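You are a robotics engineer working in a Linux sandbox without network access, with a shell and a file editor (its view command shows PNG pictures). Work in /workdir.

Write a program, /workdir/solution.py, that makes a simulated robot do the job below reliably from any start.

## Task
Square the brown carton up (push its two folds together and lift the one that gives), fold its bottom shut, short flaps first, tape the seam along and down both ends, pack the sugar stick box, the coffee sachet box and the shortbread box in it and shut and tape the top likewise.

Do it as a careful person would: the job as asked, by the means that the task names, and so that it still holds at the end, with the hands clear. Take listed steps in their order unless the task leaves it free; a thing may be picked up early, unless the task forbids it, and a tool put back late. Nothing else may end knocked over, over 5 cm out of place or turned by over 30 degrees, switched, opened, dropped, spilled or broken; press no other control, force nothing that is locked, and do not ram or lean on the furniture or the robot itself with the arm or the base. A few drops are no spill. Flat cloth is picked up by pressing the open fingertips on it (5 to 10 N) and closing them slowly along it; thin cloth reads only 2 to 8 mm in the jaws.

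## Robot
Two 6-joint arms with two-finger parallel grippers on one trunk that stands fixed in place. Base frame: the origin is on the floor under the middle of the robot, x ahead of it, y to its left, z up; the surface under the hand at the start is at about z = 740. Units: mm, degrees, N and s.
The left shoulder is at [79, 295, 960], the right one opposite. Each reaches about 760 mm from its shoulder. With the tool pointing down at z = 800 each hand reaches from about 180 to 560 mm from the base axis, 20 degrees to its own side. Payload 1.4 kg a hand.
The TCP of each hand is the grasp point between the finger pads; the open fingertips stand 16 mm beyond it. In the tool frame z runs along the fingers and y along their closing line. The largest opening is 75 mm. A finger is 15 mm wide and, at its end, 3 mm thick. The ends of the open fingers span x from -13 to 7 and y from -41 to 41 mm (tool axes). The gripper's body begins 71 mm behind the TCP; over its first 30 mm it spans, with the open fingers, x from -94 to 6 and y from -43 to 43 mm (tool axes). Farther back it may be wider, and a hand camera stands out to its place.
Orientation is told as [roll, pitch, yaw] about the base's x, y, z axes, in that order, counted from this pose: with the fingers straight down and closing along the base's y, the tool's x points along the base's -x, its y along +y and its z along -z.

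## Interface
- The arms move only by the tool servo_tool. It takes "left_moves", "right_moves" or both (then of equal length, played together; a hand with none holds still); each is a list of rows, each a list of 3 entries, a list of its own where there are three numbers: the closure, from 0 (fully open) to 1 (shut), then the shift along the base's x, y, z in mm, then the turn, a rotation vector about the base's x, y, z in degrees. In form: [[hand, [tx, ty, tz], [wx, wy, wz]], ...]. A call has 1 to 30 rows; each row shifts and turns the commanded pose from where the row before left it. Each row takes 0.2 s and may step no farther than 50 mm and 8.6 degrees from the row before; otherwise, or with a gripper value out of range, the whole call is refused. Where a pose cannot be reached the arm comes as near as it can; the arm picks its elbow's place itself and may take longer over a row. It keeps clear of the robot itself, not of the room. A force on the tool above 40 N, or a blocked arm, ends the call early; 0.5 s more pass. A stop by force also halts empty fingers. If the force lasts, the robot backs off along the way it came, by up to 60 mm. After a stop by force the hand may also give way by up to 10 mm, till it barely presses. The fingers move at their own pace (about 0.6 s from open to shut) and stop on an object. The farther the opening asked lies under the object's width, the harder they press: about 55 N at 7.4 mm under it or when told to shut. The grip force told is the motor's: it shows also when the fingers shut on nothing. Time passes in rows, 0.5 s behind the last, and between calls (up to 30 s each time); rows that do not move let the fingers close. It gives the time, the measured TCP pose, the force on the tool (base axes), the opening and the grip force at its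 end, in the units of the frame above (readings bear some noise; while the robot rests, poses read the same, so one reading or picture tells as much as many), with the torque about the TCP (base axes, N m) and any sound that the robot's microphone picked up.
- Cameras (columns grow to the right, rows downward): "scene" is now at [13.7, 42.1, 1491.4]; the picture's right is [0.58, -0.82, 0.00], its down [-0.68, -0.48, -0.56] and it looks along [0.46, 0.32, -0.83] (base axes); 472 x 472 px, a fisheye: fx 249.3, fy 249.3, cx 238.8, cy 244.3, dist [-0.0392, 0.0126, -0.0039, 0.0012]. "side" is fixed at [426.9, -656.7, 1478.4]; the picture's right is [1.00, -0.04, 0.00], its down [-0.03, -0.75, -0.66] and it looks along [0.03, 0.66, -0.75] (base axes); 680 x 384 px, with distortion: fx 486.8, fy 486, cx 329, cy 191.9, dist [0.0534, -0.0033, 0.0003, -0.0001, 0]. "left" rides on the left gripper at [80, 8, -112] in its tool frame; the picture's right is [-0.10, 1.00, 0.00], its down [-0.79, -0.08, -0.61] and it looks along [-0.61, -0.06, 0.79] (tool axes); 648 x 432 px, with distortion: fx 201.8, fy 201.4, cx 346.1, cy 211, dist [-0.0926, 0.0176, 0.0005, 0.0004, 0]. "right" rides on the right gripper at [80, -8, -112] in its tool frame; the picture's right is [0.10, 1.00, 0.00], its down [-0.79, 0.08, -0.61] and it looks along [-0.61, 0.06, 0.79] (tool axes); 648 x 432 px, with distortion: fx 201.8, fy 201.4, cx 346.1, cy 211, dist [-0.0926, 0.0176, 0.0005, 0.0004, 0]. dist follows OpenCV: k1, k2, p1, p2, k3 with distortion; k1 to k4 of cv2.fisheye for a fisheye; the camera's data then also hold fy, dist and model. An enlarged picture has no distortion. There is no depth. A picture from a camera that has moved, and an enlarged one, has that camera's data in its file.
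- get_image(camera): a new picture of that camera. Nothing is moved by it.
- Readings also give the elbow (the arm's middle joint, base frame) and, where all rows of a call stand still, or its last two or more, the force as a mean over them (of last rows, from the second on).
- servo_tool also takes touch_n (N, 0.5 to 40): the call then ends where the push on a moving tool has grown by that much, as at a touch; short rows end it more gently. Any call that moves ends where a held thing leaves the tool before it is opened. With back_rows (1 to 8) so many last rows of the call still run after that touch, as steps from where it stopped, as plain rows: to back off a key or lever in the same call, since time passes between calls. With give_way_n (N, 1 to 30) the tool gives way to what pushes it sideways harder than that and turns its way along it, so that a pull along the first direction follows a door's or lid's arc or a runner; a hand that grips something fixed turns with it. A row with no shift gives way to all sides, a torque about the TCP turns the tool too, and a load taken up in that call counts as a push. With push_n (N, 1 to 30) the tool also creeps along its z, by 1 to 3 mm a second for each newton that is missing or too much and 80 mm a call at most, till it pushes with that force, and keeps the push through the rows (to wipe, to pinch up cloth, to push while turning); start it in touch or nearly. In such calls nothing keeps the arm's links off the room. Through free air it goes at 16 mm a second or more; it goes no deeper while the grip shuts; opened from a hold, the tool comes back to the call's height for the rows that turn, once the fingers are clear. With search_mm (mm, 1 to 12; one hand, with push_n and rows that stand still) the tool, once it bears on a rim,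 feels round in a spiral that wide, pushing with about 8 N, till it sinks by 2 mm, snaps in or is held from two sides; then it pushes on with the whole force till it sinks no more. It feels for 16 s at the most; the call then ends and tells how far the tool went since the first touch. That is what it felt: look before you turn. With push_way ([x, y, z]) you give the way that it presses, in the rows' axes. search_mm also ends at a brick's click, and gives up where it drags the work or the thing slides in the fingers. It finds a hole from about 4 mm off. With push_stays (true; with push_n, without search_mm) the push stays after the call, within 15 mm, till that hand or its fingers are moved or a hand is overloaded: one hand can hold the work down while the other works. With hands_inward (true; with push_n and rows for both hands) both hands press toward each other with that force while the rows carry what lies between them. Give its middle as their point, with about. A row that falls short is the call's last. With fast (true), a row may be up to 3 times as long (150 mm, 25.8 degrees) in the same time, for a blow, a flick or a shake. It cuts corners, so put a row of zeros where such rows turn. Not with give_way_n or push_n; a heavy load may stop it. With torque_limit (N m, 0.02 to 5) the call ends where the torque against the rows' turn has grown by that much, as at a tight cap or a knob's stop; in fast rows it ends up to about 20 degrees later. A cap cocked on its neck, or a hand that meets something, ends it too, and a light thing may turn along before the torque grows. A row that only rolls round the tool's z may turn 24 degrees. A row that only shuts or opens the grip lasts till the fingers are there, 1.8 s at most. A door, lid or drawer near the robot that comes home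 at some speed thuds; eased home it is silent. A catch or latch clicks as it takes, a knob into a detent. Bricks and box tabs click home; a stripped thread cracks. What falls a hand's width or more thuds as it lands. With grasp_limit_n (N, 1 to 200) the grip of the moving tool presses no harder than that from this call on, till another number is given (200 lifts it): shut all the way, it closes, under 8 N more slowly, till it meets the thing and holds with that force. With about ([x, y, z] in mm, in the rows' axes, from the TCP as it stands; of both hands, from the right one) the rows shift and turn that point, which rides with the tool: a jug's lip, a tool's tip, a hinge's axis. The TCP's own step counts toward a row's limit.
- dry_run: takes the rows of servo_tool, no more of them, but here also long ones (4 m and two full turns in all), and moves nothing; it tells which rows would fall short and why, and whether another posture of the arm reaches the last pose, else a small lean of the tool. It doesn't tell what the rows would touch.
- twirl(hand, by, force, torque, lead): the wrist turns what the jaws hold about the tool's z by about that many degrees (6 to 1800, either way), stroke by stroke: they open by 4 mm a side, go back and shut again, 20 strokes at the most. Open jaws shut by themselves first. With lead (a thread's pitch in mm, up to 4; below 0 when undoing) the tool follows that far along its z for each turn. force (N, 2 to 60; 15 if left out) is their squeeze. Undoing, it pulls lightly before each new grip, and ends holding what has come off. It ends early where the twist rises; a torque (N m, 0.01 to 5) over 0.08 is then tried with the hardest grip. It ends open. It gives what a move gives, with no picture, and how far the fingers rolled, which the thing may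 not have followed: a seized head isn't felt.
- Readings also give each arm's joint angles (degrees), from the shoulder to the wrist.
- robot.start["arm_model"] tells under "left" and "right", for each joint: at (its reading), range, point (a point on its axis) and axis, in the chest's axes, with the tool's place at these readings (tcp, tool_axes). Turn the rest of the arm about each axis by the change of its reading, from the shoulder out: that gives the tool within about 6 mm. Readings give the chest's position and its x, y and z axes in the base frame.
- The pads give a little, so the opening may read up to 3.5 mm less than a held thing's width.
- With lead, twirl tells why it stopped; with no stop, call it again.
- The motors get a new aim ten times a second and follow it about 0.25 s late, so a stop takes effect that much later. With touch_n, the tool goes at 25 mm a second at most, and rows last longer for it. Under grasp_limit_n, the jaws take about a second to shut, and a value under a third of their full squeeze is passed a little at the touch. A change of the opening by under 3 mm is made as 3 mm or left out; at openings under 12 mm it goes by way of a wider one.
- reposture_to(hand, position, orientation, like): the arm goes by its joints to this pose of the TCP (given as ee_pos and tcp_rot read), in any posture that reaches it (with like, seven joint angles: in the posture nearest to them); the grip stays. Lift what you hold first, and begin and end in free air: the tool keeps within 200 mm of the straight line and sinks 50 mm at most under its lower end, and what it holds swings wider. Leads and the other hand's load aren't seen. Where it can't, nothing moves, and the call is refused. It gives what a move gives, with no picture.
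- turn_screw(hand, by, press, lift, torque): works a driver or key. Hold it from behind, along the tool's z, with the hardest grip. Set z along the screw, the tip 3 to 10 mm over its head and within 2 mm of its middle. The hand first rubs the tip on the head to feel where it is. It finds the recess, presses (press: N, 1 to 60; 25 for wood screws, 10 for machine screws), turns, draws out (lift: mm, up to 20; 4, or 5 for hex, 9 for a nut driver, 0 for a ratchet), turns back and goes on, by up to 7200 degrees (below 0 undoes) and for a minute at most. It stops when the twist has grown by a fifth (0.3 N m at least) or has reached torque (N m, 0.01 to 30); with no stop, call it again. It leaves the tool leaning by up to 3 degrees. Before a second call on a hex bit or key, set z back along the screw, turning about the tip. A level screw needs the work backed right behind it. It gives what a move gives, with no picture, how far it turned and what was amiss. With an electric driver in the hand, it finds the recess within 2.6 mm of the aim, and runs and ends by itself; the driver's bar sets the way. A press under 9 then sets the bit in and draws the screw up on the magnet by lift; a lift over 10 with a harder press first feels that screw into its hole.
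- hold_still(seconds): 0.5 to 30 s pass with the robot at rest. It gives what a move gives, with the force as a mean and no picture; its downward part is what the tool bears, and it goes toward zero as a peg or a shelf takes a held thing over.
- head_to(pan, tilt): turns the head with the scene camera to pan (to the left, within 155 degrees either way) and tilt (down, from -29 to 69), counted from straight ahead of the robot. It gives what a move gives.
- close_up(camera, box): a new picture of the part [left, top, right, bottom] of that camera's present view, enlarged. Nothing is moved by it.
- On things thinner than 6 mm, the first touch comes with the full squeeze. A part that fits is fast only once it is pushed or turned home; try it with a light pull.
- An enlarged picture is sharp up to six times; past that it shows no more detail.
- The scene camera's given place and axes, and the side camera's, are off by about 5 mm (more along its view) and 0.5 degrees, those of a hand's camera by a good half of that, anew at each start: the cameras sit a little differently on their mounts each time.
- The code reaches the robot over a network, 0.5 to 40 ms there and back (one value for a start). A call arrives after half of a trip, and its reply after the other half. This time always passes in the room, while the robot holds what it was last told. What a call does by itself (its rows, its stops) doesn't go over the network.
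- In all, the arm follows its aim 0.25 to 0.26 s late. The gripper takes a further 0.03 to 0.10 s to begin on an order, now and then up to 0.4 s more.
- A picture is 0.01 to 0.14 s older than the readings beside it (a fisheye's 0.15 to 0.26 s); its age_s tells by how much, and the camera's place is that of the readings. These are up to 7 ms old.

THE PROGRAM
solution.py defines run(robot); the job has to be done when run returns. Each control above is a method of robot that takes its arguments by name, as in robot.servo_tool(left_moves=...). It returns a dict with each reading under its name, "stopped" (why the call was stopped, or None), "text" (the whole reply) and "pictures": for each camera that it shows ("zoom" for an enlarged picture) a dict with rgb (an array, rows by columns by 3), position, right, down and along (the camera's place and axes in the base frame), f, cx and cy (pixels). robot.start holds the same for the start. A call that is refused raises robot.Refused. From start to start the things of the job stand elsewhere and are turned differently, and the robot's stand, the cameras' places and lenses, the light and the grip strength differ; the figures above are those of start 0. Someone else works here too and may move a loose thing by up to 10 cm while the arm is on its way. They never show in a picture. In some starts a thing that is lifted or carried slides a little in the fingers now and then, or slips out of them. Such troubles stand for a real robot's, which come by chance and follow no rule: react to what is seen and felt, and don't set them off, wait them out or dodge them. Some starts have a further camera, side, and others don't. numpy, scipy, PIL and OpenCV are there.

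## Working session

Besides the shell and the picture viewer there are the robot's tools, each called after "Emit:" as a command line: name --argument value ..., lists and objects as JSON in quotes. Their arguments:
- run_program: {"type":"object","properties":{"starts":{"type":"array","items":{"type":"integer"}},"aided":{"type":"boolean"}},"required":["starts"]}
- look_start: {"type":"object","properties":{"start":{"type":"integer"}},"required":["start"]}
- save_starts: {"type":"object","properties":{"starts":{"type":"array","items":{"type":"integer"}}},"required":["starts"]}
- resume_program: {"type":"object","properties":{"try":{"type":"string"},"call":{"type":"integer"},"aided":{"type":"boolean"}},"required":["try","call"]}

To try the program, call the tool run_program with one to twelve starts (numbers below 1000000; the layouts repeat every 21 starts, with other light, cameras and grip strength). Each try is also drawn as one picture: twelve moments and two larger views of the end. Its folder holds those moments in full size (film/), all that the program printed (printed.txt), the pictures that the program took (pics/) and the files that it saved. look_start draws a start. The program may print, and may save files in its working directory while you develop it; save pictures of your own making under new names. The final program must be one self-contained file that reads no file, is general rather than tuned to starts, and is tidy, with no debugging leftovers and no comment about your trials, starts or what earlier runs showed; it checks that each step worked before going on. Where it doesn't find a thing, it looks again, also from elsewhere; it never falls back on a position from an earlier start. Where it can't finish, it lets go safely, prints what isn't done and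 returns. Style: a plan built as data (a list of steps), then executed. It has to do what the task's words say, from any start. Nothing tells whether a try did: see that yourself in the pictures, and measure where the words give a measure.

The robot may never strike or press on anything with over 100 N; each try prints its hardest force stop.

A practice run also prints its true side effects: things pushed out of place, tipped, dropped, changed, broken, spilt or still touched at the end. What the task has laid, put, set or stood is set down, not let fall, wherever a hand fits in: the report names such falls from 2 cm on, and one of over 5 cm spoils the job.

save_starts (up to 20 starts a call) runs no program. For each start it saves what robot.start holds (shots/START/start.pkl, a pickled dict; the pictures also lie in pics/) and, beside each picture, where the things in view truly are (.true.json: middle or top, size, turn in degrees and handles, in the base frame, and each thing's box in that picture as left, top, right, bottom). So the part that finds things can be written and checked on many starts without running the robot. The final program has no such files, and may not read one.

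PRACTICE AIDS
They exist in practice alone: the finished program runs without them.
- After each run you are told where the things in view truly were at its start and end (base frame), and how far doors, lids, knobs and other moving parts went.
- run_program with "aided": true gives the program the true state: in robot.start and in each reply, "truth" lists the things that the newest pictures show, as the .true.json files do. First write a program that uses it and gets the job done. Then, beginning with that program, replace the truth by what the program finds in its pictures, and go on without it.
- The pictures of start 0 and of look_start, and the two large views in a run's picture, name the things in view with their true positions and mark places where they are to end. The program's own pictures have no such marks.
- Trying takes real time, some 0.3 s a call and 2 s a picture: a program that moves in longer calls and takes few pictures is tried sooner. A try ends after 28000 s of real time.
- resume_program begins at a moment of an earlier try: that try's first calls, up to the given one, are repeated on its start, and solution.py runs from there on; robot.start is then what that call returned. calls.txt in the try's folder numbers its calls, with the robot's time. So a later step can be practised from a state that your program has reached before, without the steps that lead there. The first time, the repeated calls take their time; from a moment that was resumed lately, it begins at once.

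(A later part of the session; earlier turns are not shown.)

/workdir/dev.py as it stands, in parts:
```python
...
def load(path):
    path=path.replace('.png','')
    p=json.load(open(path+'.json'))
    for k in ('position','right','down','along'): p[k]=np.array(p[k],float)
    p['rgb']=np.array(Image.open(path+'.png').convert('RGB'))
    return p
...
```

```bash
cd /workdir && for f in runs/055_start1/solution.py runs/058_start1/solution.py runs/060_start1/solution.py runs/061_start1/solution.py runs/072_start1/solution.py runs/077_start1/solution.py runs/085_start1/solution.py; do echo "=== $f"; cat $f; done; cat dry.py; cat lib0.py; cat dev.py; cat last.sh
```

```text
=== runs/055_start1/solution.py
import sys; sys.path.insert(0,'/workdir')
from lab import *
def run(robot):
    b=Lab(robot); b.resume('040_start1',45)
    C,y,a,n=frame2(b); Cb=np.array(b.T['back wall']['centre'])-86.7*n; Cb[2]=877
    p,R=base(Cb,a,-85,60)
    b.go(left=[(p-R[:,2]*60,R,0),(p,R,0)],step=20,turn=8); b.go(left=[(p,R,.5),(p,R,1)]); b.st('gripped')
    C=np.array([390,-110,877.]); a=A(-72); n=np.cross(Z,a)
    b.go(left=(*base(C,a,-85,60),1),step=10,turn=3); b.st('placed')
    G=lambda f:grippose(C+118*a+47*Z,-a,n,30,f)
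    p,R=G(0); b.go(right=[(p-R[:,2]*60+a*60,R,0),(p-R[:,2]*60,R,0),(p,R,0)],step=30,turn=8); b.go(right=[(p,R,.5),(p,R,1)]); b.st('gripped')
    b.go(right=[(*G(f),1) for f in np.linspace(0,52,6)],turn=5); b.call('hold_still',seconds=4); b.st('bent')
    p,R=G(30); b.go(right=[(p,R,1),(p,R,.6),(p,R,.6),(p-R[:,2]*60,R,.6)],turn=8); b.st('left it')
    for sg,f1 in ((1,25),(-1,0)):
        P=lambda *k:shortR(C,a,sg,*k)
        p,R,_=P(f1,0,25)
        if sg<0: b.go(left=(*base(C,a,-85,60,-10),1),right=[(C+Z*150,wedge(a,25,28,-10),1),(C+Z*185-a*70-n*20,wedge(a,30,35,0),1)],step=30)
        b.go(right=[(p+Z*40,R,1),(p,R,1)],step=30,turn=8); b.st('beside')
        b.go(right=[P(f1,0,4),P(f1+5,2),P(f1+15,5),P(45,5)],step=8); b.st(45)
        for f0 in (60,90,120,150): b.go(right=[P(f0-10,5),P(f0,5)],step=10); b.st(f0)
        b.call('hold_still',seconds=15); b.st('held')
        b.go(right=[P(f,0,4) for f in np.linspace(150,85,5)]+[P(80,0,25)],step=12); b.st('released')
    b.pic('scene'); b.st('rest')
=== runs/058_start1/solution.py
import sys; sys.path.insert(0,'/workdir')
from lab import *
def run(robot):
    b=Lab(robot); b.resume('056_start1',67)
    C=np.array([380,-40,877.]); a=A(-88); n=np.cross(Z,a)
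    b.go(right=(*rbase(C,a,70,55,-8),1)); b.st('leaned')
    P=lambda *k:shortL(C,a,*k)
    b.go(left=[P(0,0,4),P(5,2),P(15,5),P(30,5)],step=8); b.st(30)
    for f0 in (60,90,125): b.go(left=[P(f0-20,5),P(f0-10,5),P(f0,5)],step=10); b.st(f0)
    b.call('hold_still',seconds=15); b.st('held')
    b.go(left=[P(f,0,4) for f in np.linspace(125,70,5)]+[P(60,0,30),P(30,0,50)],step=12); b.st('released')
    for f in (15,30,45,55): b.go(right=(*rbase(C,a,70,55,f),1),turn=4); b.st(f'back {f}')
    b.pic('scene'); b.st('rest')
=== runs/060_start1/solution.py
import sys; sys.path.insert(0,'/workdir')
from lab import *
def run(robot):
    b=Lab(robot); b.resume('058_start1',73)
    C=np.array([380,-40,877.]); a=A(-88); n=np.cross(Z,a)
    P=lambda *k:shortL(C,a,*k)
    b.go(left=[P(135,5),P(146,5)],step=10); b.call('hold_still',seconds=15); b.st('held')
    b.go(left=[P(f,0,4) for f in np.linspace(146,80,5)]+[P(60,0,30),P(30,0,50)],step=12); b.st('released')
    G=lambda f:lgrip(C,a,-1,-88,68,f)
    p,R=G(0); b.go(left=[(p-R[:,2]*110+Z*20,R,0),(p,R,0)],step=25,turn=8); b.go(left=[(p,R,.5),(p,R,1)]); b.st('gripped')
    p,R=rbase(C,a,70,55,-8); b.go(right=[(p,R,.6),(p,R,.6),(p-R[:,2]*80-n*20,R,.6),(np.array([330,-290,1040.]),ori(45,42,0),1)],turn=8); b.st('right off')
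    C=np.array([420,-110,877.]); a=A(-70); n=np.cross(Z,a)
    b.go(left=(*G(0),1),step=10,turn=3); b.st('placed')
    b.go(left=[(*G(f),1) for f in np.linspace(0,58,7)],turn=4); b.st('bent')
    Q=lambda *k:frontR(C,a,*k)
    b.go(right=[Q(50,0,40),Q(58,0,6),Q(60,2)],step=15,turn=8); b.st('on it')
    p,R=G(58); b.go(left=[(p,R,.6),(p,R,.6),(p-R[:,2]*90,R,.6)]); b.st('let go')
    b.go(right=[Q(65,5),Q(75,6),Q(90,6),Q(90,12)],step=8); b.st('pinned')
    G=lambda f:lgrip(C,a,1,-85,60,f)
    p,R=G(0); b.go(left=[(p-R[:,2]*110,R,0),(p,R,0)],step=25,turn=8); b.go(left=[(p,R,.5),(p,R,1)]); b.st('gripped')
    b.go(left=[(*G(f),1) for f in np.linspace(0,62,7)],turn=4); b.call('hold_still',seconds=4); b.st('bent')
    p,R=G(35); b.go(left=[(p,R,1),(p,R,.6),(p,R,.6),(p-R[:,2]*90,R,.6)],turn=8); b.st('let go')
    P=lambda *k:backL(C,a,*k)
    p,R,_=P(32,0,20); b.go(left=[(p-a*70+Z*20,R,0),(p,R,0)],step=25,turn=8); b.st('behind')
    for f0 in (50,70,90): b.go(left=[P(f0-15,4),P(f0,6)],step=8); b.st(f0)
    T=C+Z*54.5; b.go(left=holdL(T,a,-75,14,0,52)); b.st('hold')
    b.go(right=[Q(80,0,20),Q(60,0,40),(np.array([420,-400,950.]),ori(18,40,0),0)],step=30,turn=8); b.st('flat')
    b.call('head_to',pan=-25,tilt=55); b.pic('scene'); b.pic('right'); print([t for k,t in b.T.items() if 'tape' in k])
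    c=np.array([602,-469,768.]); B=rot(Z,18); G=c+B@GP; R=B@RGN
    b.go(right=[(G-R[:,2]*80,R,.2),(G,R,.2)],step=25); b.go(right=[(None,None,.6),(None,None,1)]); print(b.r['right_grip_width'])
    G2=np.array([450,-470,768.]); B2=rot(Z,55)
    b.go(right=[gunff(G+Z*15,R,RG=RGN),gunff(G2+Z*15,B2@RGN,RG=RGN),(G2,B2@RGN,1)],step=20,turn=5)
    R=B2@RGN; R2=B2@RGO; b.go(right=[(G2,R,.3),(G2,R,.3),(G2+Z*90,R,.3)]); b.pic('right'); print([t for k,t in b.T.items() if 'tape' in k])
    b.go(right=[(G2+Z*110,B2@R0,.3),(G2+Z*110,rot(Z,-35)@R0,.3),(G2+Z*110,R2,.3),(G2,R2,.3)],turn=8.5)
    b.go(right=[(None,None,.6),(None,None,1)]); print(b.r['right_grip_width'])
    b.go(right=[gunff(G2+Z*40,R2),gunff(G2+Z*150,R2)],step=20); b.pic('scene'); b.pic('right'); print([t for k,t in b.T.items() if 'tape' in k]); b.st('gun up')
=== runs/061_start1/solution.py
import sys; sys.path.insert(0,'/workdir')
from lab import *
def run(robot):
    b=Lab(robot); b.resume('060_start1',78)
    C=np.array([380,-40,877.]); a=A(-88); n=np.cross(Z,a); b.world=stand(C[:2],-88,dict(lb=88,rb=88,bb=-4))
    G=lambda f:lgrip(C,a,-1,-88,68,f)
    p,R=rbase(C,a,70,55,-8); p2,R2=rbase(C,a,70,65,0); b.go(right=[(p,R,.5),(p,R,.5),(p2+a*80-Z*10,R2,.5),(p2+a*100-n*90-Z*10,ori(70,60,0),.5),(np.array([330,-300,1010.]),ori(45,42,0),1)],turn=8); b.st('right off')
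    C=np.array([420,-110,877.]); a=A(-70); n=np.cross(Z,a); b.world=None
    b.go(left=(*G(0),1),step=10,turn=3); b.st('placed')
    b.go(left=[(*G(f),1) for f in np.linspace(0,58,7)],turn=4); b.st('bent')
    Q=lambda *k:frontR(C,a,*k); b.world=stand(C[:2],-70,dict(lb=88,rb=88,fb=58))
    b.go(right=[Q(50,0,40),Q(58,0,6),Q(60,2)],step=15,turn=8); b.st('on it')
    p,R=G(58); b.go(left=[(p,R,.6),(p,R,.6),(p-R[:,2]*90,R,.6)]); b.st('let go')
    b.go(right=[Q(65,5),Q(75,6),Q(90,6),Q(90,12)],step=8); b.st('pinned')
    G=lambda f:lgrip(C,a,1,-85,60,f); b.world=stand(C[:2],-70,dict(lb=88,rb=88,fb=90))
    p,R=G(0); b.go(left=[(p-R[:,2]*110,R,0),(p,R,0)],step=25,turn=8); b.go(left=[(p,R,.5),(p,R,1)]); b.st('gripped'); b.world=None
    b.go(left=[(*G(f),1) for f in np.linspace(0,62,7)],turn=4); b.call('hold_still',seconds=4); b.st('bent')
    p,R=G(35); b.go(left=[(p,R,1),(p,R,.6),(p,R,.6),(p-R[:,2]*90,R,.6)],turn=8); b.st('let go')
    P=lambda *k:backL(C,a,*k); b.world=stand(C[:2],-70,dict(lb=88,rb=88,fb=90,bb=33))
    p,R,_=P(32,0,20); b.go(left=[(p-a*70+Z*20,R,0),(p,R,0)],step=25,turn=8); b.st('behind'); b.world=None
    for f0 in (50,70,90): b.go(left=[P(f0-15,4),P(f0,6)],step=8); b.st(f0)
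    T=C+Z*54.5; b.go(left=holdL(T,a,-75,14,0,52)); b.st('hold'); b.world=stand(C[:2],-70,dict(lb=88,rb=88,fb=90,bb=90))
    b.go(right=[Q(80,0,20),Q(60,0,40),(np.array([380,-400,980.]),ori(18,40,0),0)],step=30,turn=8); b.st('flat')
    b.call('head_to',pan=-25,tilt=55); b.pic('scene'); b.pic('right'); print([t for k,t in b.T.items() if 'tape' in k])
    c=np.array([602,-469,768.]); B=rot(Z,18); G=c+B@GP; R=B@RGN
    b.go(right=[(G-R[:,2]*80,R,.2),(G,R,.2)],step=25); b.go(right=[(None,None,.6),(None,None,1)]); print(b.r['right_grip_width'])
    G2=np.array([450,-470,768.]); B2=rot(Z,55)
    b.go(right=[gunff(G+Z*15,R,RG=RGN),gunff(G2+Z*15,B2@RGN,RG=RGN),(G2,B2@RGN,1)],step=20,turn=5)
    R=B2@RGN; R2=B2@RGO; b.go(right=[(G2,R,.3),(G2,R,.3),(G2+Z*90,R,.3)]); b.pic('right'); print([t for k,t in b.T.items() if 'tape' in k])
    b.go(right=[(G2+Z*100,ori(20,25,0),.3),(G2+Z*100,ori(-35,20,0),.3),(G2+Z*100,rot(Z,-80)@R0,.3),(G2+Z*90,R2,.3),(G2,R2,.3)],turn=8.5)
    b.go(right=[(None,None,.6),(None,None,1)]); print(b.r['right_grip_width'])
    b.go(right=[gunff(G2+Z*40,R2),gunff(G2+Z*100,R2)],step=20); b.pic('scene'); b.pic('right'); print([t for k,t in b.T.items() if 'tape' in k]); b.st('gun up')
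=== runs/072_start1/solution.py
import sys; sys.path.insert(0,'/workdir')
from lab import *; from srch import sd
def run(robot):
    b=Lab(robot); b.resume('060_start1',78)
    C=np.array([380,-40,877.]); a=A(-88); n=np.cross(Z,a); b.world=stand(C[:2],-88,dict(lb=88,rb=88,bb=-4))
    G=lambda f:lgrip(C,a,-1,-88,68,f)
    p,R=rbase(C,a,70,55,-8); p2,R2=rbase(C,a,70,65,0); b.go(right=[(p,R,.5),(p,R,.5),(p2+a*80-Z*10,R2,.5),(p2+a*100-n*90-Z*10,ori(70,60,0),.5),(np.array([330,-340,1000.]),ori(45,42,0),.2)],turn=8); b.st('right off')
    b.world=None
    c=np.array([602,-469,768.]); B=rot(Z,18); Gp=c+B@GP; R=B@RGN
    b.go(right=[(np.array([400,-420,960.]),ori(18,40,0),.2),(Gp-R[:,2]*80,R,.2),(Gp,R,.2)],step=25); b.go(right=[(None,None,.6),(None,None,1)]); print(b.r['right_grip_width'])
    G2=np.array([450,-470,768.]); B2=rot(Z,55)
    r=b.go(right=[gunff(Gp+Z*15,R,RG=RGN),gunff(G2+Z*15,B2@RGN,RG=RGN),(G2,B2@RGN,1)],step=20,turn=5)
    if r['stopped']: print(r['text']); return
    R=B2@RGN; b.go(right=[(G2,R,.3),(G2,R,.3),(G2+Z*90,R,.3),(np.array([350,-370,990.]),ori(65,42,0),1)])
    y=-45; C=np.array([425,-105,877.]); a=A(y); n=np.cross(Z,a)
    b.go(left=(*G(0),1),step=10,turn=3); b.st('placed')
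    b.go(left=[(*G(f),1) for f in np.linspace(0,58,7)],turn=4); b.st('bent')
    Q=lambda *k:frontR(C,a,*k); b.world=stand(C[:2],y,dict(lb=88,rb=88,fb=58))
    b.go(right=[Q(50,0,40),Q(58,0,6),Q(60,2)],step=15,turn=8); b.st('on it')
    p,R=G(58); b.go(left=[(p,R,.6),(p,R,.6),(p-R[:,2]*90,R,.6)]); b.st('let go')
    b.go(right=[Q(65,5),Q(75,6),Q(90,6),Q(90,12)],step=8); b.st('pinned')
    G=lambda f:lgrip(C,a,1,-85,60,f); b.world=stand(C[:2],y,dict(lb=88,rb=88,fb=90))
    p,R=G(0); b.go(left=[(p-R[:,2]*110,R,0),(p,R,0)],step=25,turn=8); b.go(left=[(p,R,.5),(p,R,1)]); b.st('gripped'); b.world=None
    b.go(left=[(*G(f),1) for f in np.linspace(0,62,7)],turn=4); b.call('hold_still',seconds=4); b.st('bent')
    p,R=G(35); b.go(left=[(p,R,1),(p,R,.6),(p,R,.6),(p-R[:,2]*90,R,.6)],turn=8); b.st('let go')
    P=lambda *k:backL(C,a,*k); b.world=stand(C[:2],y,dict(lb=88,rb=88,fb=90,bb=33))
    p,R,_=P(32,0,20); b.go(left=[(p-a*70+Z*20,R,0),(p,R,0)],step=25,turn=8); b.st('behind'); b.world=None
    for f0 in (50,70,90): b.go(left=[P(f0-15,4),P(f0,6)],step=8); b.st(f0)
    T=C+Z*54.5; R=rot(a,-4)@wedgeL(a,0,42); b.go(left=(*ffmax('left',at(T-75*a+Z*5,R),R,-Z),0)); b.st('hold'); b.world=stand(C[:2],y,dict(lb=88,rb=88,fb=90,bb=90))
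    R2=B2@RGO
    b.go(right=[Q(80,0,20),Q(60,0,40),(G2+Z*200,ori(20,30,0),.3),(G2+Z*100,ori(-35,20,0),.3),(G2+Z*100,rot(Z,-80)@R0,.3),(G2+Z*90,R2,.3),(G2,R2,.3)],turn=8.5); b.st('at gun')
    b.go(right=[(None,None,.6),(None,None,1)]); print(b.r['right_grip_width'])
    r=b.go(right=[gunff(G2+Z*40,R2),gunff(G2+Z*110-Y*50,R2)],step=20); b.st('gun up')
    p,R,_=b.cmd['right']; p2,R2,_=gunat(T+190*a-40*Z,-a,5)
    W=jpath('right',b.cmd['right'],gunat(np.array([540,-430,930.]),A(105),10),1); print([(round(gunpts(*w[:2])[:,2].min()),round(sd(gunpts(*w[:2]),b.world).min())) for w in W]); r=b.go(right=W+[(p2,R2,1)],step=25,turn=6)
    b.call('head_to',pan=-25,tilt=50); b.nomT=T,a; gunlook(b,'beside')
=== runs/077_start1/solution.py
import sys; sys.path.insert(0,'/workdir')
from lab import *
def run(robot):
    b=Lab(robot); b.resume('072_start1',107); b.gun=1
    y=-43; a=A(y); n=np.cross(Z,a); T=np.array([431,-106,929.]); s=-a; b.nomT=T,a
    g=lambda u,z,psi,F=(0,0,0),no=-6:gunat(T+(u-5)*a+(z+1)*Z+no*n,s,psi,F)
    def look(tag,cam=None):
        P,G=roller(b); hd=heard(b)
        if cam: b.pic(cam); b.zoom(cam,P+a*10,45)
        b.st(f"{tag} roller(u,n,z)={np.array([(P-T)@a,(P-T)@n,(P-T)[2]])+[9,9,7]} psi={np.degrees(np.arctan2(G[:,0]@a,-G[2,0])):.0f} {hd}")
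    b.go(right=g(150,-33,5,no=-2),step=15)
    b.go(right=[g(132,-33,5,no=-2),g(132,-33,5,s*4.2,-2)],step=8); look('wall')
    b.go(right=[g(132,0,5,s*4.2,-2)],step=6); look('up')
    b.go(right=[g(132,8,7,no=-2),g(128,20,12),g(113,18,18)],step=8); look('over')
    b.go(right=[g(113,10,18,-Z*6),g(70,10,22,-Z*6),g(40,10,25,-Z*6)],step=8); look('top')
    R1=rot(a,-4)@wedgeL(a,0,42); p1=at(T-75*a+Z*7,R1); R=ori(y-45,52,-45); p=at(T-30*a+68*n+Z*3,R)
    b.go(left=[(p1-a*35,R1,0),(p1-a*70+n*40+Z*20,R1,.5),(p+n*70-a*60+Z*35,R,1),(p+n*20+Z*35,R,1),(p+Z*15,R,1),(*ffmax('left',p,R,-Z,90),1)],step=25,turn=8); b.st('held')
    b.go(right=[g(-40,10,35,-Z*6),g(-122,10,48,-Z*6)],step=8); look('end')
    b.go(right=[g(-125,12,50),g(-140,8,52),g(-140,-8,54)],step=8); look('round')
    b.go(right=[g(-134,-10,54,a*5,-9)],step=8); look('in','left')
    for z in (-22,-34,-44,-54): b.go(right=[g(-134,z,54,a*5,-9)],step=6); look('down')
    look('','left')
    b.go(right=[g(-134,-54,35,a*3,-9)],turn=3); look('tilt35')
    b.go(right=[g(-170,-54,35)],step=8); look('away')
=== runs/085_start1/solution.py
import sys; sys.path.insert(0,'/workdir')
from lab import *
def run(robot):
    b=Lab(robot); b.resume('077_start1',126); b.gun=1
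    y=-43; a=A(y); n=np.cross(Z,a); T=np.array([431,-104,929.]); s=-a; b.nomT=T,a
    g=lambda u,z,psi,F=(0,0,0),no=-6:gunat(T+(u-5)*a+(z+1)*Z+no*n,s,psi,F)
    R=ori(y-45,52,-45); p=at(T-30*a+68*n+Z*3,R)
    b.go(left=[(p+Z*15,R,1),(p+n*70-a*60+Z*35,R,1),(np.array([330,250,960.]),ori(-60,55,0),1)],step=20); b.st('left off')
    b.go(right=[g(-170,0,40),g(-150,45,50),g(-40,45,35),g(100,45,18),g(190,30,8),g(190,-30,5)],step=20); b.st('back')
    W=[gunat(np.array([540,-430,930.]),A(105),10)]; b.go(right=W)
    G2=np.array([450,-470,768.])+rot(Z,55)@[45,19,0]*0; B2=rot(Z,55); R2=B2@RGO
    b.go(right=jpath('right',W[0],gunff(G2+Z*110-Y*50,R2),1)+[gunff(G2+Z*30,R2),(G2+Z*3,R2,1)],step=20); b.st('down'); b.gun=0; print(b.r['right_grip_width'])
    b.go(right=[(G2,R2,.3),(G2,R2,.3),(G2+Z*90,R2,.3),(G2+Z*120,rot(Z,-80)@R0,.3),(G2+Z*120,ori(-35,20,0),.3),(G2+Z*200,ori(20,30,0),1),(G2+Z*200+[60,100,0],ori(60,50,20),1)],turn=8.5)
    dry=getattr(b,'dry',0)
    tipover(b,(432,-106),-42)
    if dry:
        b.pose3=lambda:(np.array([450,-88,828.]),Bof(-42,0)); b.nom=np.array([375,-40,791.]),-85,A(-85),A(5)
        for k,c,y,sz in (('sugar stick box',[330,179,758.],31,(125,52,36)),('coffee sachet box',[462,198,760.],-96,(115,54,40)),('shortbread box',[582,190,757.],12,(135,50,34))): b.T[k]=dict(centre=c,yaw=y,size=sz,tilt=0,n=0)
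    b.go(right=(np.array([400,-450,1000.]),ori(45,42,0),1),left=(b.cmd['left'][0]+Z*60+Y*20,))
    flapturn(b,(375,-40),-85,h0=54,g=55,th0=35,u=-30)
    b.go(left=[(b.cmd['left'][0]+Z*40+Y*60,),(np.array([330,200,950.]),R0)],step=30,turn=8); b.call('head_to',pan=5,tilt=60)
    pack(b,'sugar stick box',28,747.5); pack(b,'coffee sachet box',-33,747.5)
    drag(b,'left','shortbread box',(420,230))
    if dry: b.T['shortbread box']['centre']=[460,230,757.]
    pack(b,'shortbread box',-10,787.5,45)
    b.go(left=(np.array([300,350,950.]),R0)); b.pic('scene'); b.zoom('scene',np.array([375,-40,800.]),55)
import sys,runpy; sys.path.insert(0,'/workdir')
import lab,bot; from lab import *
from geo import hand
from srch import sd
from scipy.spatial import cKDTree
class Fake:
    def __init__(s):
        s.start={'pictures':{},'text':'','stopped':None,'time_s':0}
        for h in H: s.start.update({h+'_ee_pos':[0,0,0],h+'_tcp_rot':[0,0,0],h+'_grip_width':0,h+'_wrist_force':[0,0,0],h+'_moment':[0,0,0],h+'_joint angles':[0]*7})
    def __getattr__(s,n):
        def f(**k):
            global T
            if n=='servo_tool':
                T+=.5+.2*max(len(k.get(h+'_moves',[])) for h in H); b=BOT[0]; cur={h:list(b.cmd[h]) for h in H}; worst=(99,); hit={}; wg=99
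                for i in range(max(len(k.get(h+'_moves',[])) for h in H)):
                    for h in H:
                        if h+'_moves' in k:
                            g,d,w=k[h+'_moves'][i]; cur[h]=[cur[h][0]+d,rvm(w)@cur[h][1],g]
                            if getattr(b,'world',None):
                                for nm,P in hand(h,*cur[h][:2],75*(1-g)).items():
                                    for wn,bx in b.world.items():
                                        v=sd(P,{0:bx}).min()
                                        if v<4 and 'tip' not in nm and not (nm[0]=='f' and nm!='fore' and v>-99 and wn in b.touchy): hit[h[0]+nm+'/'+wn]=min(hit.get(h[0]+nm+'/'+wn,99),round(v))
                    worst=min(worst,gapLR(cur['left'],cur['right']))
                    if getattr(b,'gun',0): wg=min(wg,cKDTree(gunpts(*cur['right'][:2])).query(np.concatenate(list(hand('left',*cur['left'][:2],75*(1-cur['left'][2])).values())))[0].min())
                if wg<25: print('   gun gap',round(wg))
                if worst[0]<35: print('   gap',worst)
                if hit: print('   hit',hit)
            if n=='hold_still': T+=k['seconds']
            return dict(s.start,pictures={k.get('camera'):None,'zoom':None})
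        return f
T=0; BOT=[]
_i=Lab.__init__
def init(s,r): _i(s,r); BOT.append(s); s.touchy=('fb','bb','lb','rb')
Lab.__init__=init; Lab.st=lambda s,tag:print(s.n,tag,'t=%.0f'%T); Lab.keep=lambda s:None; Lab.zoom=lambda *a:None; Lab.dry=True
lab.frame2=lambda b:b.nom
bot.pickle.dump=lambda *a:None
runpy.run_path('solution.py')['run'](Fake())
import numpy as np, json, pickle, time, cv2
from scipy.spatial.transform import Rotation as Rot
def project(p, P):
    P=np.atleast_2d(np.asarray(P,float))-p['position']
    x,y,z=P@p['right'],P@p['down'],P@p['along']
    d=p.get('dist')
    if p.get('model')=='fisheye':
        r=np.hypot(x,y); th=np.arctan2(r,z); t2=th*th
        s=th*(1+d[0]*t2+d[1]*t2**2+d[2]*t2**3+d[3]*t2**4)/np.maximum(r,1e-9)
        u,v=x*s,y*s
    else:
        u,v=x/z,y/z
        if d is not None:
            r2=u*u+v*v; k=1+d[0]*r2+d[1]*r2**2+d[4]*r2**3
            u,v=u*k+2*d[2]*u*v+d[3]*(r2+2*u*u), v*k+d[2]*(r2+2*v*v)+2*d[3]*u*v
    return np.c_[p['cx']+p['f']*u,p['cy']+p.get('fy',p['f'])*v]
def zoom_at(robot,cam,pic,P,half):
    u,v=project(pic,P)[0]
    h,w=pic['rgb'].shape[:2]
    hx=half*w/h
    return robot.close_up(camera=cam,box=[int(max(0,u-hx)),int(max(0,v-half)),int(min(w,u+hx)),int(min(h,v+half))])
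import json, numpy as np, cv2
from PIL import Image
from lib0 import project
def load(path):
    path=path.replace('.png','')
    p=json.load(open(path+'.json'))
    for k in ('position','right','down','along'): p[k]=np.array(p[k],float)
    p['rgb']=np.array(Image.open(path+'.png').convert('RGB'))
    return p
def ortho(p,o,u,v,ur,vr,res=0.5):
    us=np.arange(ur[0],ur[1],res); vs=np.arange(vr[1],vr[0],-res)
    U,V=np.meshgrid(us,vs)
    P=np.asarray(o,float)+U[...,None]*np.asarray(u,float)+V[...,None]*np.asarray(v,float)
    q=project(p,P.reshape(-1,3)).astype(np.float32).reshape(*U.shape,2)
    return cv2.remap(p['rgb'],q[...,0],q[...,1],cv2.INTER_CUBIC)
def grid(im,ur,vr,res,step=20):
    im=im.copy(); ov=im.copy()
    for a in range(int(np.ceil(ur[0]/step))*step,int(ur[1]),step):
        x=int((a-ur[0])/res); cv2.line(ov,(x,0),(x,im.shape[0]),(0,255,255),1); cv2.putText(im,str(a),(x+1,10),0,0.33,(0,0,255));cv2.putText(ov,str(a),(x+1,10),0,0.33,(0,0,255))
    for a in range(int(np.ceil(vr[0]/step))*step,int(vr[1]),step):
        y=int((vr[1]-a)/res); cv2.line(ov,(0,y),(im.shape[1],y),(0,255,255),1); cv2.putText(im,str(a),(1,y-1),0,0.33,(0,0,255));cv2.putText(ov,str(a),(1,y-1),0,0.33,(0,0,255))
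    return cv2.addWeighted(im,0.7,ov,0.3,0)
#!/bin/bash
# last.sh cols scale pattern [slice]  -> montage of newest run's pictures
R=${RUN:-$(ls -d runs/* | sort -t/ -k2 -V | tail -1)}
F=$(ls $R/pics/*$3*.png | grep -v /000_ | sed -n "${4:-1,\$}p")
python3 mont.py v/a.png $1 $2 $F
```

View /workdir/start0/pics/000_side.png

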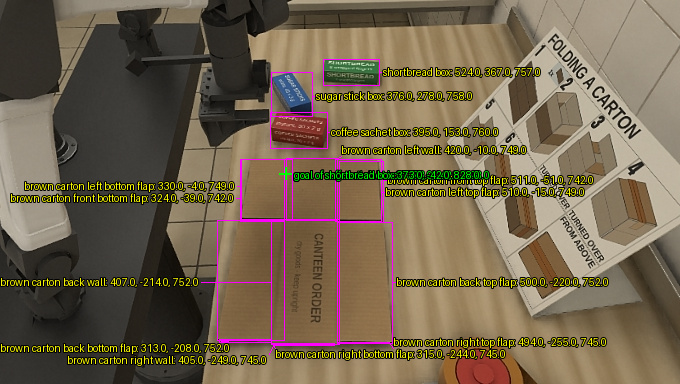

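```bash
cd /workdir && cat v/t24.py; python3 v/t24.py; ls runs/085_start1 runs/085_start1/pics runs/085_start1/film; python3 -c "
import json
t=json.load(open('shots/3/pics/000_side.true.json'))
for x in t['things']: print(x)
"
```

```text
import json,glob,numpy as np,cv2
ims=[]
for s in range(21):
    T={}
    for f in glob.glob(f'shots/{s}/pics/*.true.json'):
        for t in json.load(open(f))['things']: T[t['name']]=t
    print(s,' | '.join(f"{k.split()[0] if 'gun' not in k else 'gun'} {t['centre'][0]:.0f},{t['centre'][1]:.0f} {t['yaw']:.0f}" for k,t in sorted(T.items()) if k=='brown carton' or 'carton' not in k))
0 brown 418,-45 -94 | coffee 395,153 -14 | shortbread 524,367 -8 | sugar 376,278 -68
1 brown 471,-60 -88 | coffee 462,197 -97 | shortbread 582,190 12 | sugar 330,179 31
2 brown 339,-45 -90 | coffee 410,192 -80 | shortbread 564,231 -20 | sugar 318,294 85
3 brown 495,-15 -90 | coffee 497,315 73 | shortbread 648,229 134 | sugar 438,166 31
4 brown 493,-203 -102 | coffee 551,236 145 | shortbread 474,52 -87 | sugar 353,84 -157
5 brown 473,-170 -81 | coffee 754,114 80 | shortbread 615,42 88 | sugar 483,202 -169
6 coffee 440,288 -81 | shortbread 564,182 5 | sugar 317,215 -178
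7 brown 467,-54 -89 | coffee 484,147 -59 | shortbread 641,289 -82 | sugar 324,317 -13
8 brown 494,-222 -95 | coffee 521,38 155 | shortbread 616,170 24 | sugar 482,182 104
9 brown 349,-172 -77 | coffee 514,32 95 | shortbread 654,10 -157 | sugar 351,130 121
10 brown 451,-59 -104 | coffee 448,211 -69 | shortbread 539,277 -91 | sugar 338,262 109
11 brown 366,-137 -88 | coffee 489,90 -80 | gun 540,-490 9 | shortbread 533,239 -163 | sugar 342,131 -89
12 coffee 495,245 -90 | shortbread 629,278 153 | sugar 373,221 -7
13 brown 395,-65 -90 | coffee 392,293 -173 | shortbread 590,183 -11 | sugar 281,173 -131
14 brown 502,-170 -94 | coffee 550,93 -94 | shortbread 672,132 129 | sugar 718,-134 -38
15 brown 445,-126 -67 | coffee 429,273 167 | shortbread 605,224 104 | sugar 386,101 -63
16 brown 457,-147 -82 | coffee 509,90 -84 | shortbread 620,212 19 | sugar 340,111 -135
17 brown 336,-73 -89 | coffee 377,213 115 | shortbread 530,179 -92 | sugar 271,160 -99
18 brown 371,-82 -90 | coffee 447,171 -47 | shortbread 595,96 -176 | sugar 338,159 -99
19 brown 459,-134 -69 | coffee 484,119 -74 | shortbread 437,260 -154 | sugar 308,67 102
20 brown 491,-117 -60 | coffee 537,129 -106 | shortbread 675,168 174 | sugar 393,172 87
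runs/085_start1:
calls.txt
cmdlog.pkl
film
film.png
pics
printed.txt
raw.pkl
solution.py

runs/085_start1/film:
00_406s.png
01_430s.png
02_430s.png
03_452s.png
04_477s.png
05_477s.png
06_504s.png
07_504s.png
08_532s.png
09_552s.png
10_552s.png
11_552s.png

runs/085_start1/pics:
228_scene.json
228_scene.png
229_zoom.json
229_zoom.png
{'name': 'brown carton', 'centre': [495.0, -15.0, 742.0], 'size': [240.0, 101.0, 4.0], 'yaw': -90.0, 'tilt': 0, 'foot_top_z': [740.0, 743.0]}
{'name': 'sugar stick box', 'centre': [438.0, 166.0, 758.0], 'size': [125.0, 52.0, 36.0], 'yaw': 31.0, 'tilt': 0, 'foot_top_z': [740.0, 776.0], 'box': [247, 139, 306, 184]}
{'name': 'brown carton inside', 'top': [450.0, -15.0, 828.0], 'size': [228.0, 158.0], 'yaw': -90.0}
{'name': 'coffee sachet box', 'centre': [497.0, 315.0, 760.0], 'size': [115.0, 54.0, 40.0], 'yaw': 73.0, 'tilt': 0, 'foot_top_z': [740.0, 780.0], 'box': [279, 103, 308, 142]}
{'name': 'shortbread box', 'centre': [648.0, 229.0, 757.0], 'size': [135.0, 50.0, 34.0], 'yaw': 134.0, 'tilt': 0, 'foot_top_z': [740.0, 774.0], 'box': [333, 117, 392, 155]}
{'name': 'brown carton back bottom flap', 'centre': [401.0, -185.0, 752.0], 'handles': [[366.0, -224.0, 752.0]], 'moves': 'turns', 'axis': [0.0, -1.0, 0.0], 'pivot': [444.0, -185.0, 752.0], 'now': 0.0, 'shut_open': [90.0, 0.0], 'box': [249, 235, 318, 355]}
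{'name': 'brown carton front bottom flap', 'centre': [401.0, -15.0, 742.0], 'handles': [[366.0, 24.0, 742.0]], 'moves': 'turns', 'axis': [0.0, 1.0, 0.0], 'pivot': [444.0, -15.0, 742.0], 'now': 0.0, 'shut_open': [90.0, 0.0], 'box': [244, 188, 295, 241]}
{'name': 'brown carton left bottom flap', 'centre': [405.0, 20.0, 749.0], 'handles': [[370.0, -7.0, 750.0]], 'moves': 'turns', 'axis': [0.0, -1.0, 0.03], 'pivot': [448.0, 20.0, 749.0], 'now': 0.0, 'shut_open': [90.0, 0.0], 'box': [245, 181, 297, 240]}
{'name': 'brown carton right bottom flap', 'centre': [405.0, -220.0, 745.0], 'handles': [[370.0, -193.0, 744.0]], 'moves': 'turns', 'axis': [0.0, 1.0, -0.03], 'pivot': [448.0, -220.0, 745.0], 'now': -0.0, 'shut_open': [90.0, 0.0], 'box': [264, 345, 318, 356]}
{'name': 'brown carton back wall', 'centre': [495.0, -185.0, 752.0], 'moves': 'turns', 'axis': [-1.0, 0.0, 0.0], 'pivot': [495.0, -305.0, 750.0], 'now': 178.0, 'shut_open': [90.0, 0.0], 'box': [295, 226, 385, 347]}
{'name': 'brown carton left wall', 'centre': [495.0, 20.0, 749.0], 'moves': 'turns', 'axis': [-1.0, 0.0, 0.0], 'pivot': [495.0, -65.0, 750.0], 'now': 2.0, 'shut_open': [90.0, 0.0], 'box': [285, 176, 346, 233]}
{'name': 'brown carton right wall', 'centre': [495.0, -220.0, 745.0], 'moves': 'turns', 'axis': [-1.0, 0.0, 0.0], 'pivot': [495.0, -135.0, 743.0], 'now': 2.0, 'shut_open': [90.0, 0.0], 'box': [321, 335, 382, 348]}
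{'name': 'brown carton back top flap', 'centre': [589.0, -185.0, 752.0], 'handles': [[624.0, -185.0, 752.0]], 'moves': 'turns', 'axis': [0.0, 1.0, 0.0], 'pivot': [546.0, -185.0, 752.0], 'now': 0.0, 'shut_open': [90.0, 0.0], 'box': [348, 221, 437, 333]}
{'name': 'brown carton front top flap', 'centre': [589.0, -15.0, 742.0], 'handles': [[624.0, -15.0, 742.0]], 'moves': 'turns', 'axis': [0.0, -1.0, 0.0], 'pivot': [546.0, -15.0, 742.0], 'now': 0.0, 'shut_open': [90.0, 0.0], 'box': [348, 172, 390, 227]}
{'name': 'brown carton left top flap', 'centre': [585.0, 20.0, 749.0], 'handles': [[620.0, 20.0, 749.0]], 'moves': 'turns', 'axis': [0.0, 1.0, -0.03], 'pivot': [542.0, 20.0, 749.0], 'now': 0.0, 'shut_open': [90.0, 0.0], 'box': [329, 171, 389, 226]}
{'name': 'brown carton right top flap', 'centre': [585.0, -220.0, 745.0], 'handles': [[620.0, -220.0, 745.0]], 'moves': 'turns', 'axis': [0.0, -1.0, 0.03], 'pivot': [542.0, -220.0, 745.0], 'now': -0.0, 'shut_open': [90.0, 0.0], 'box': [385, 324, 434, 334]}
```

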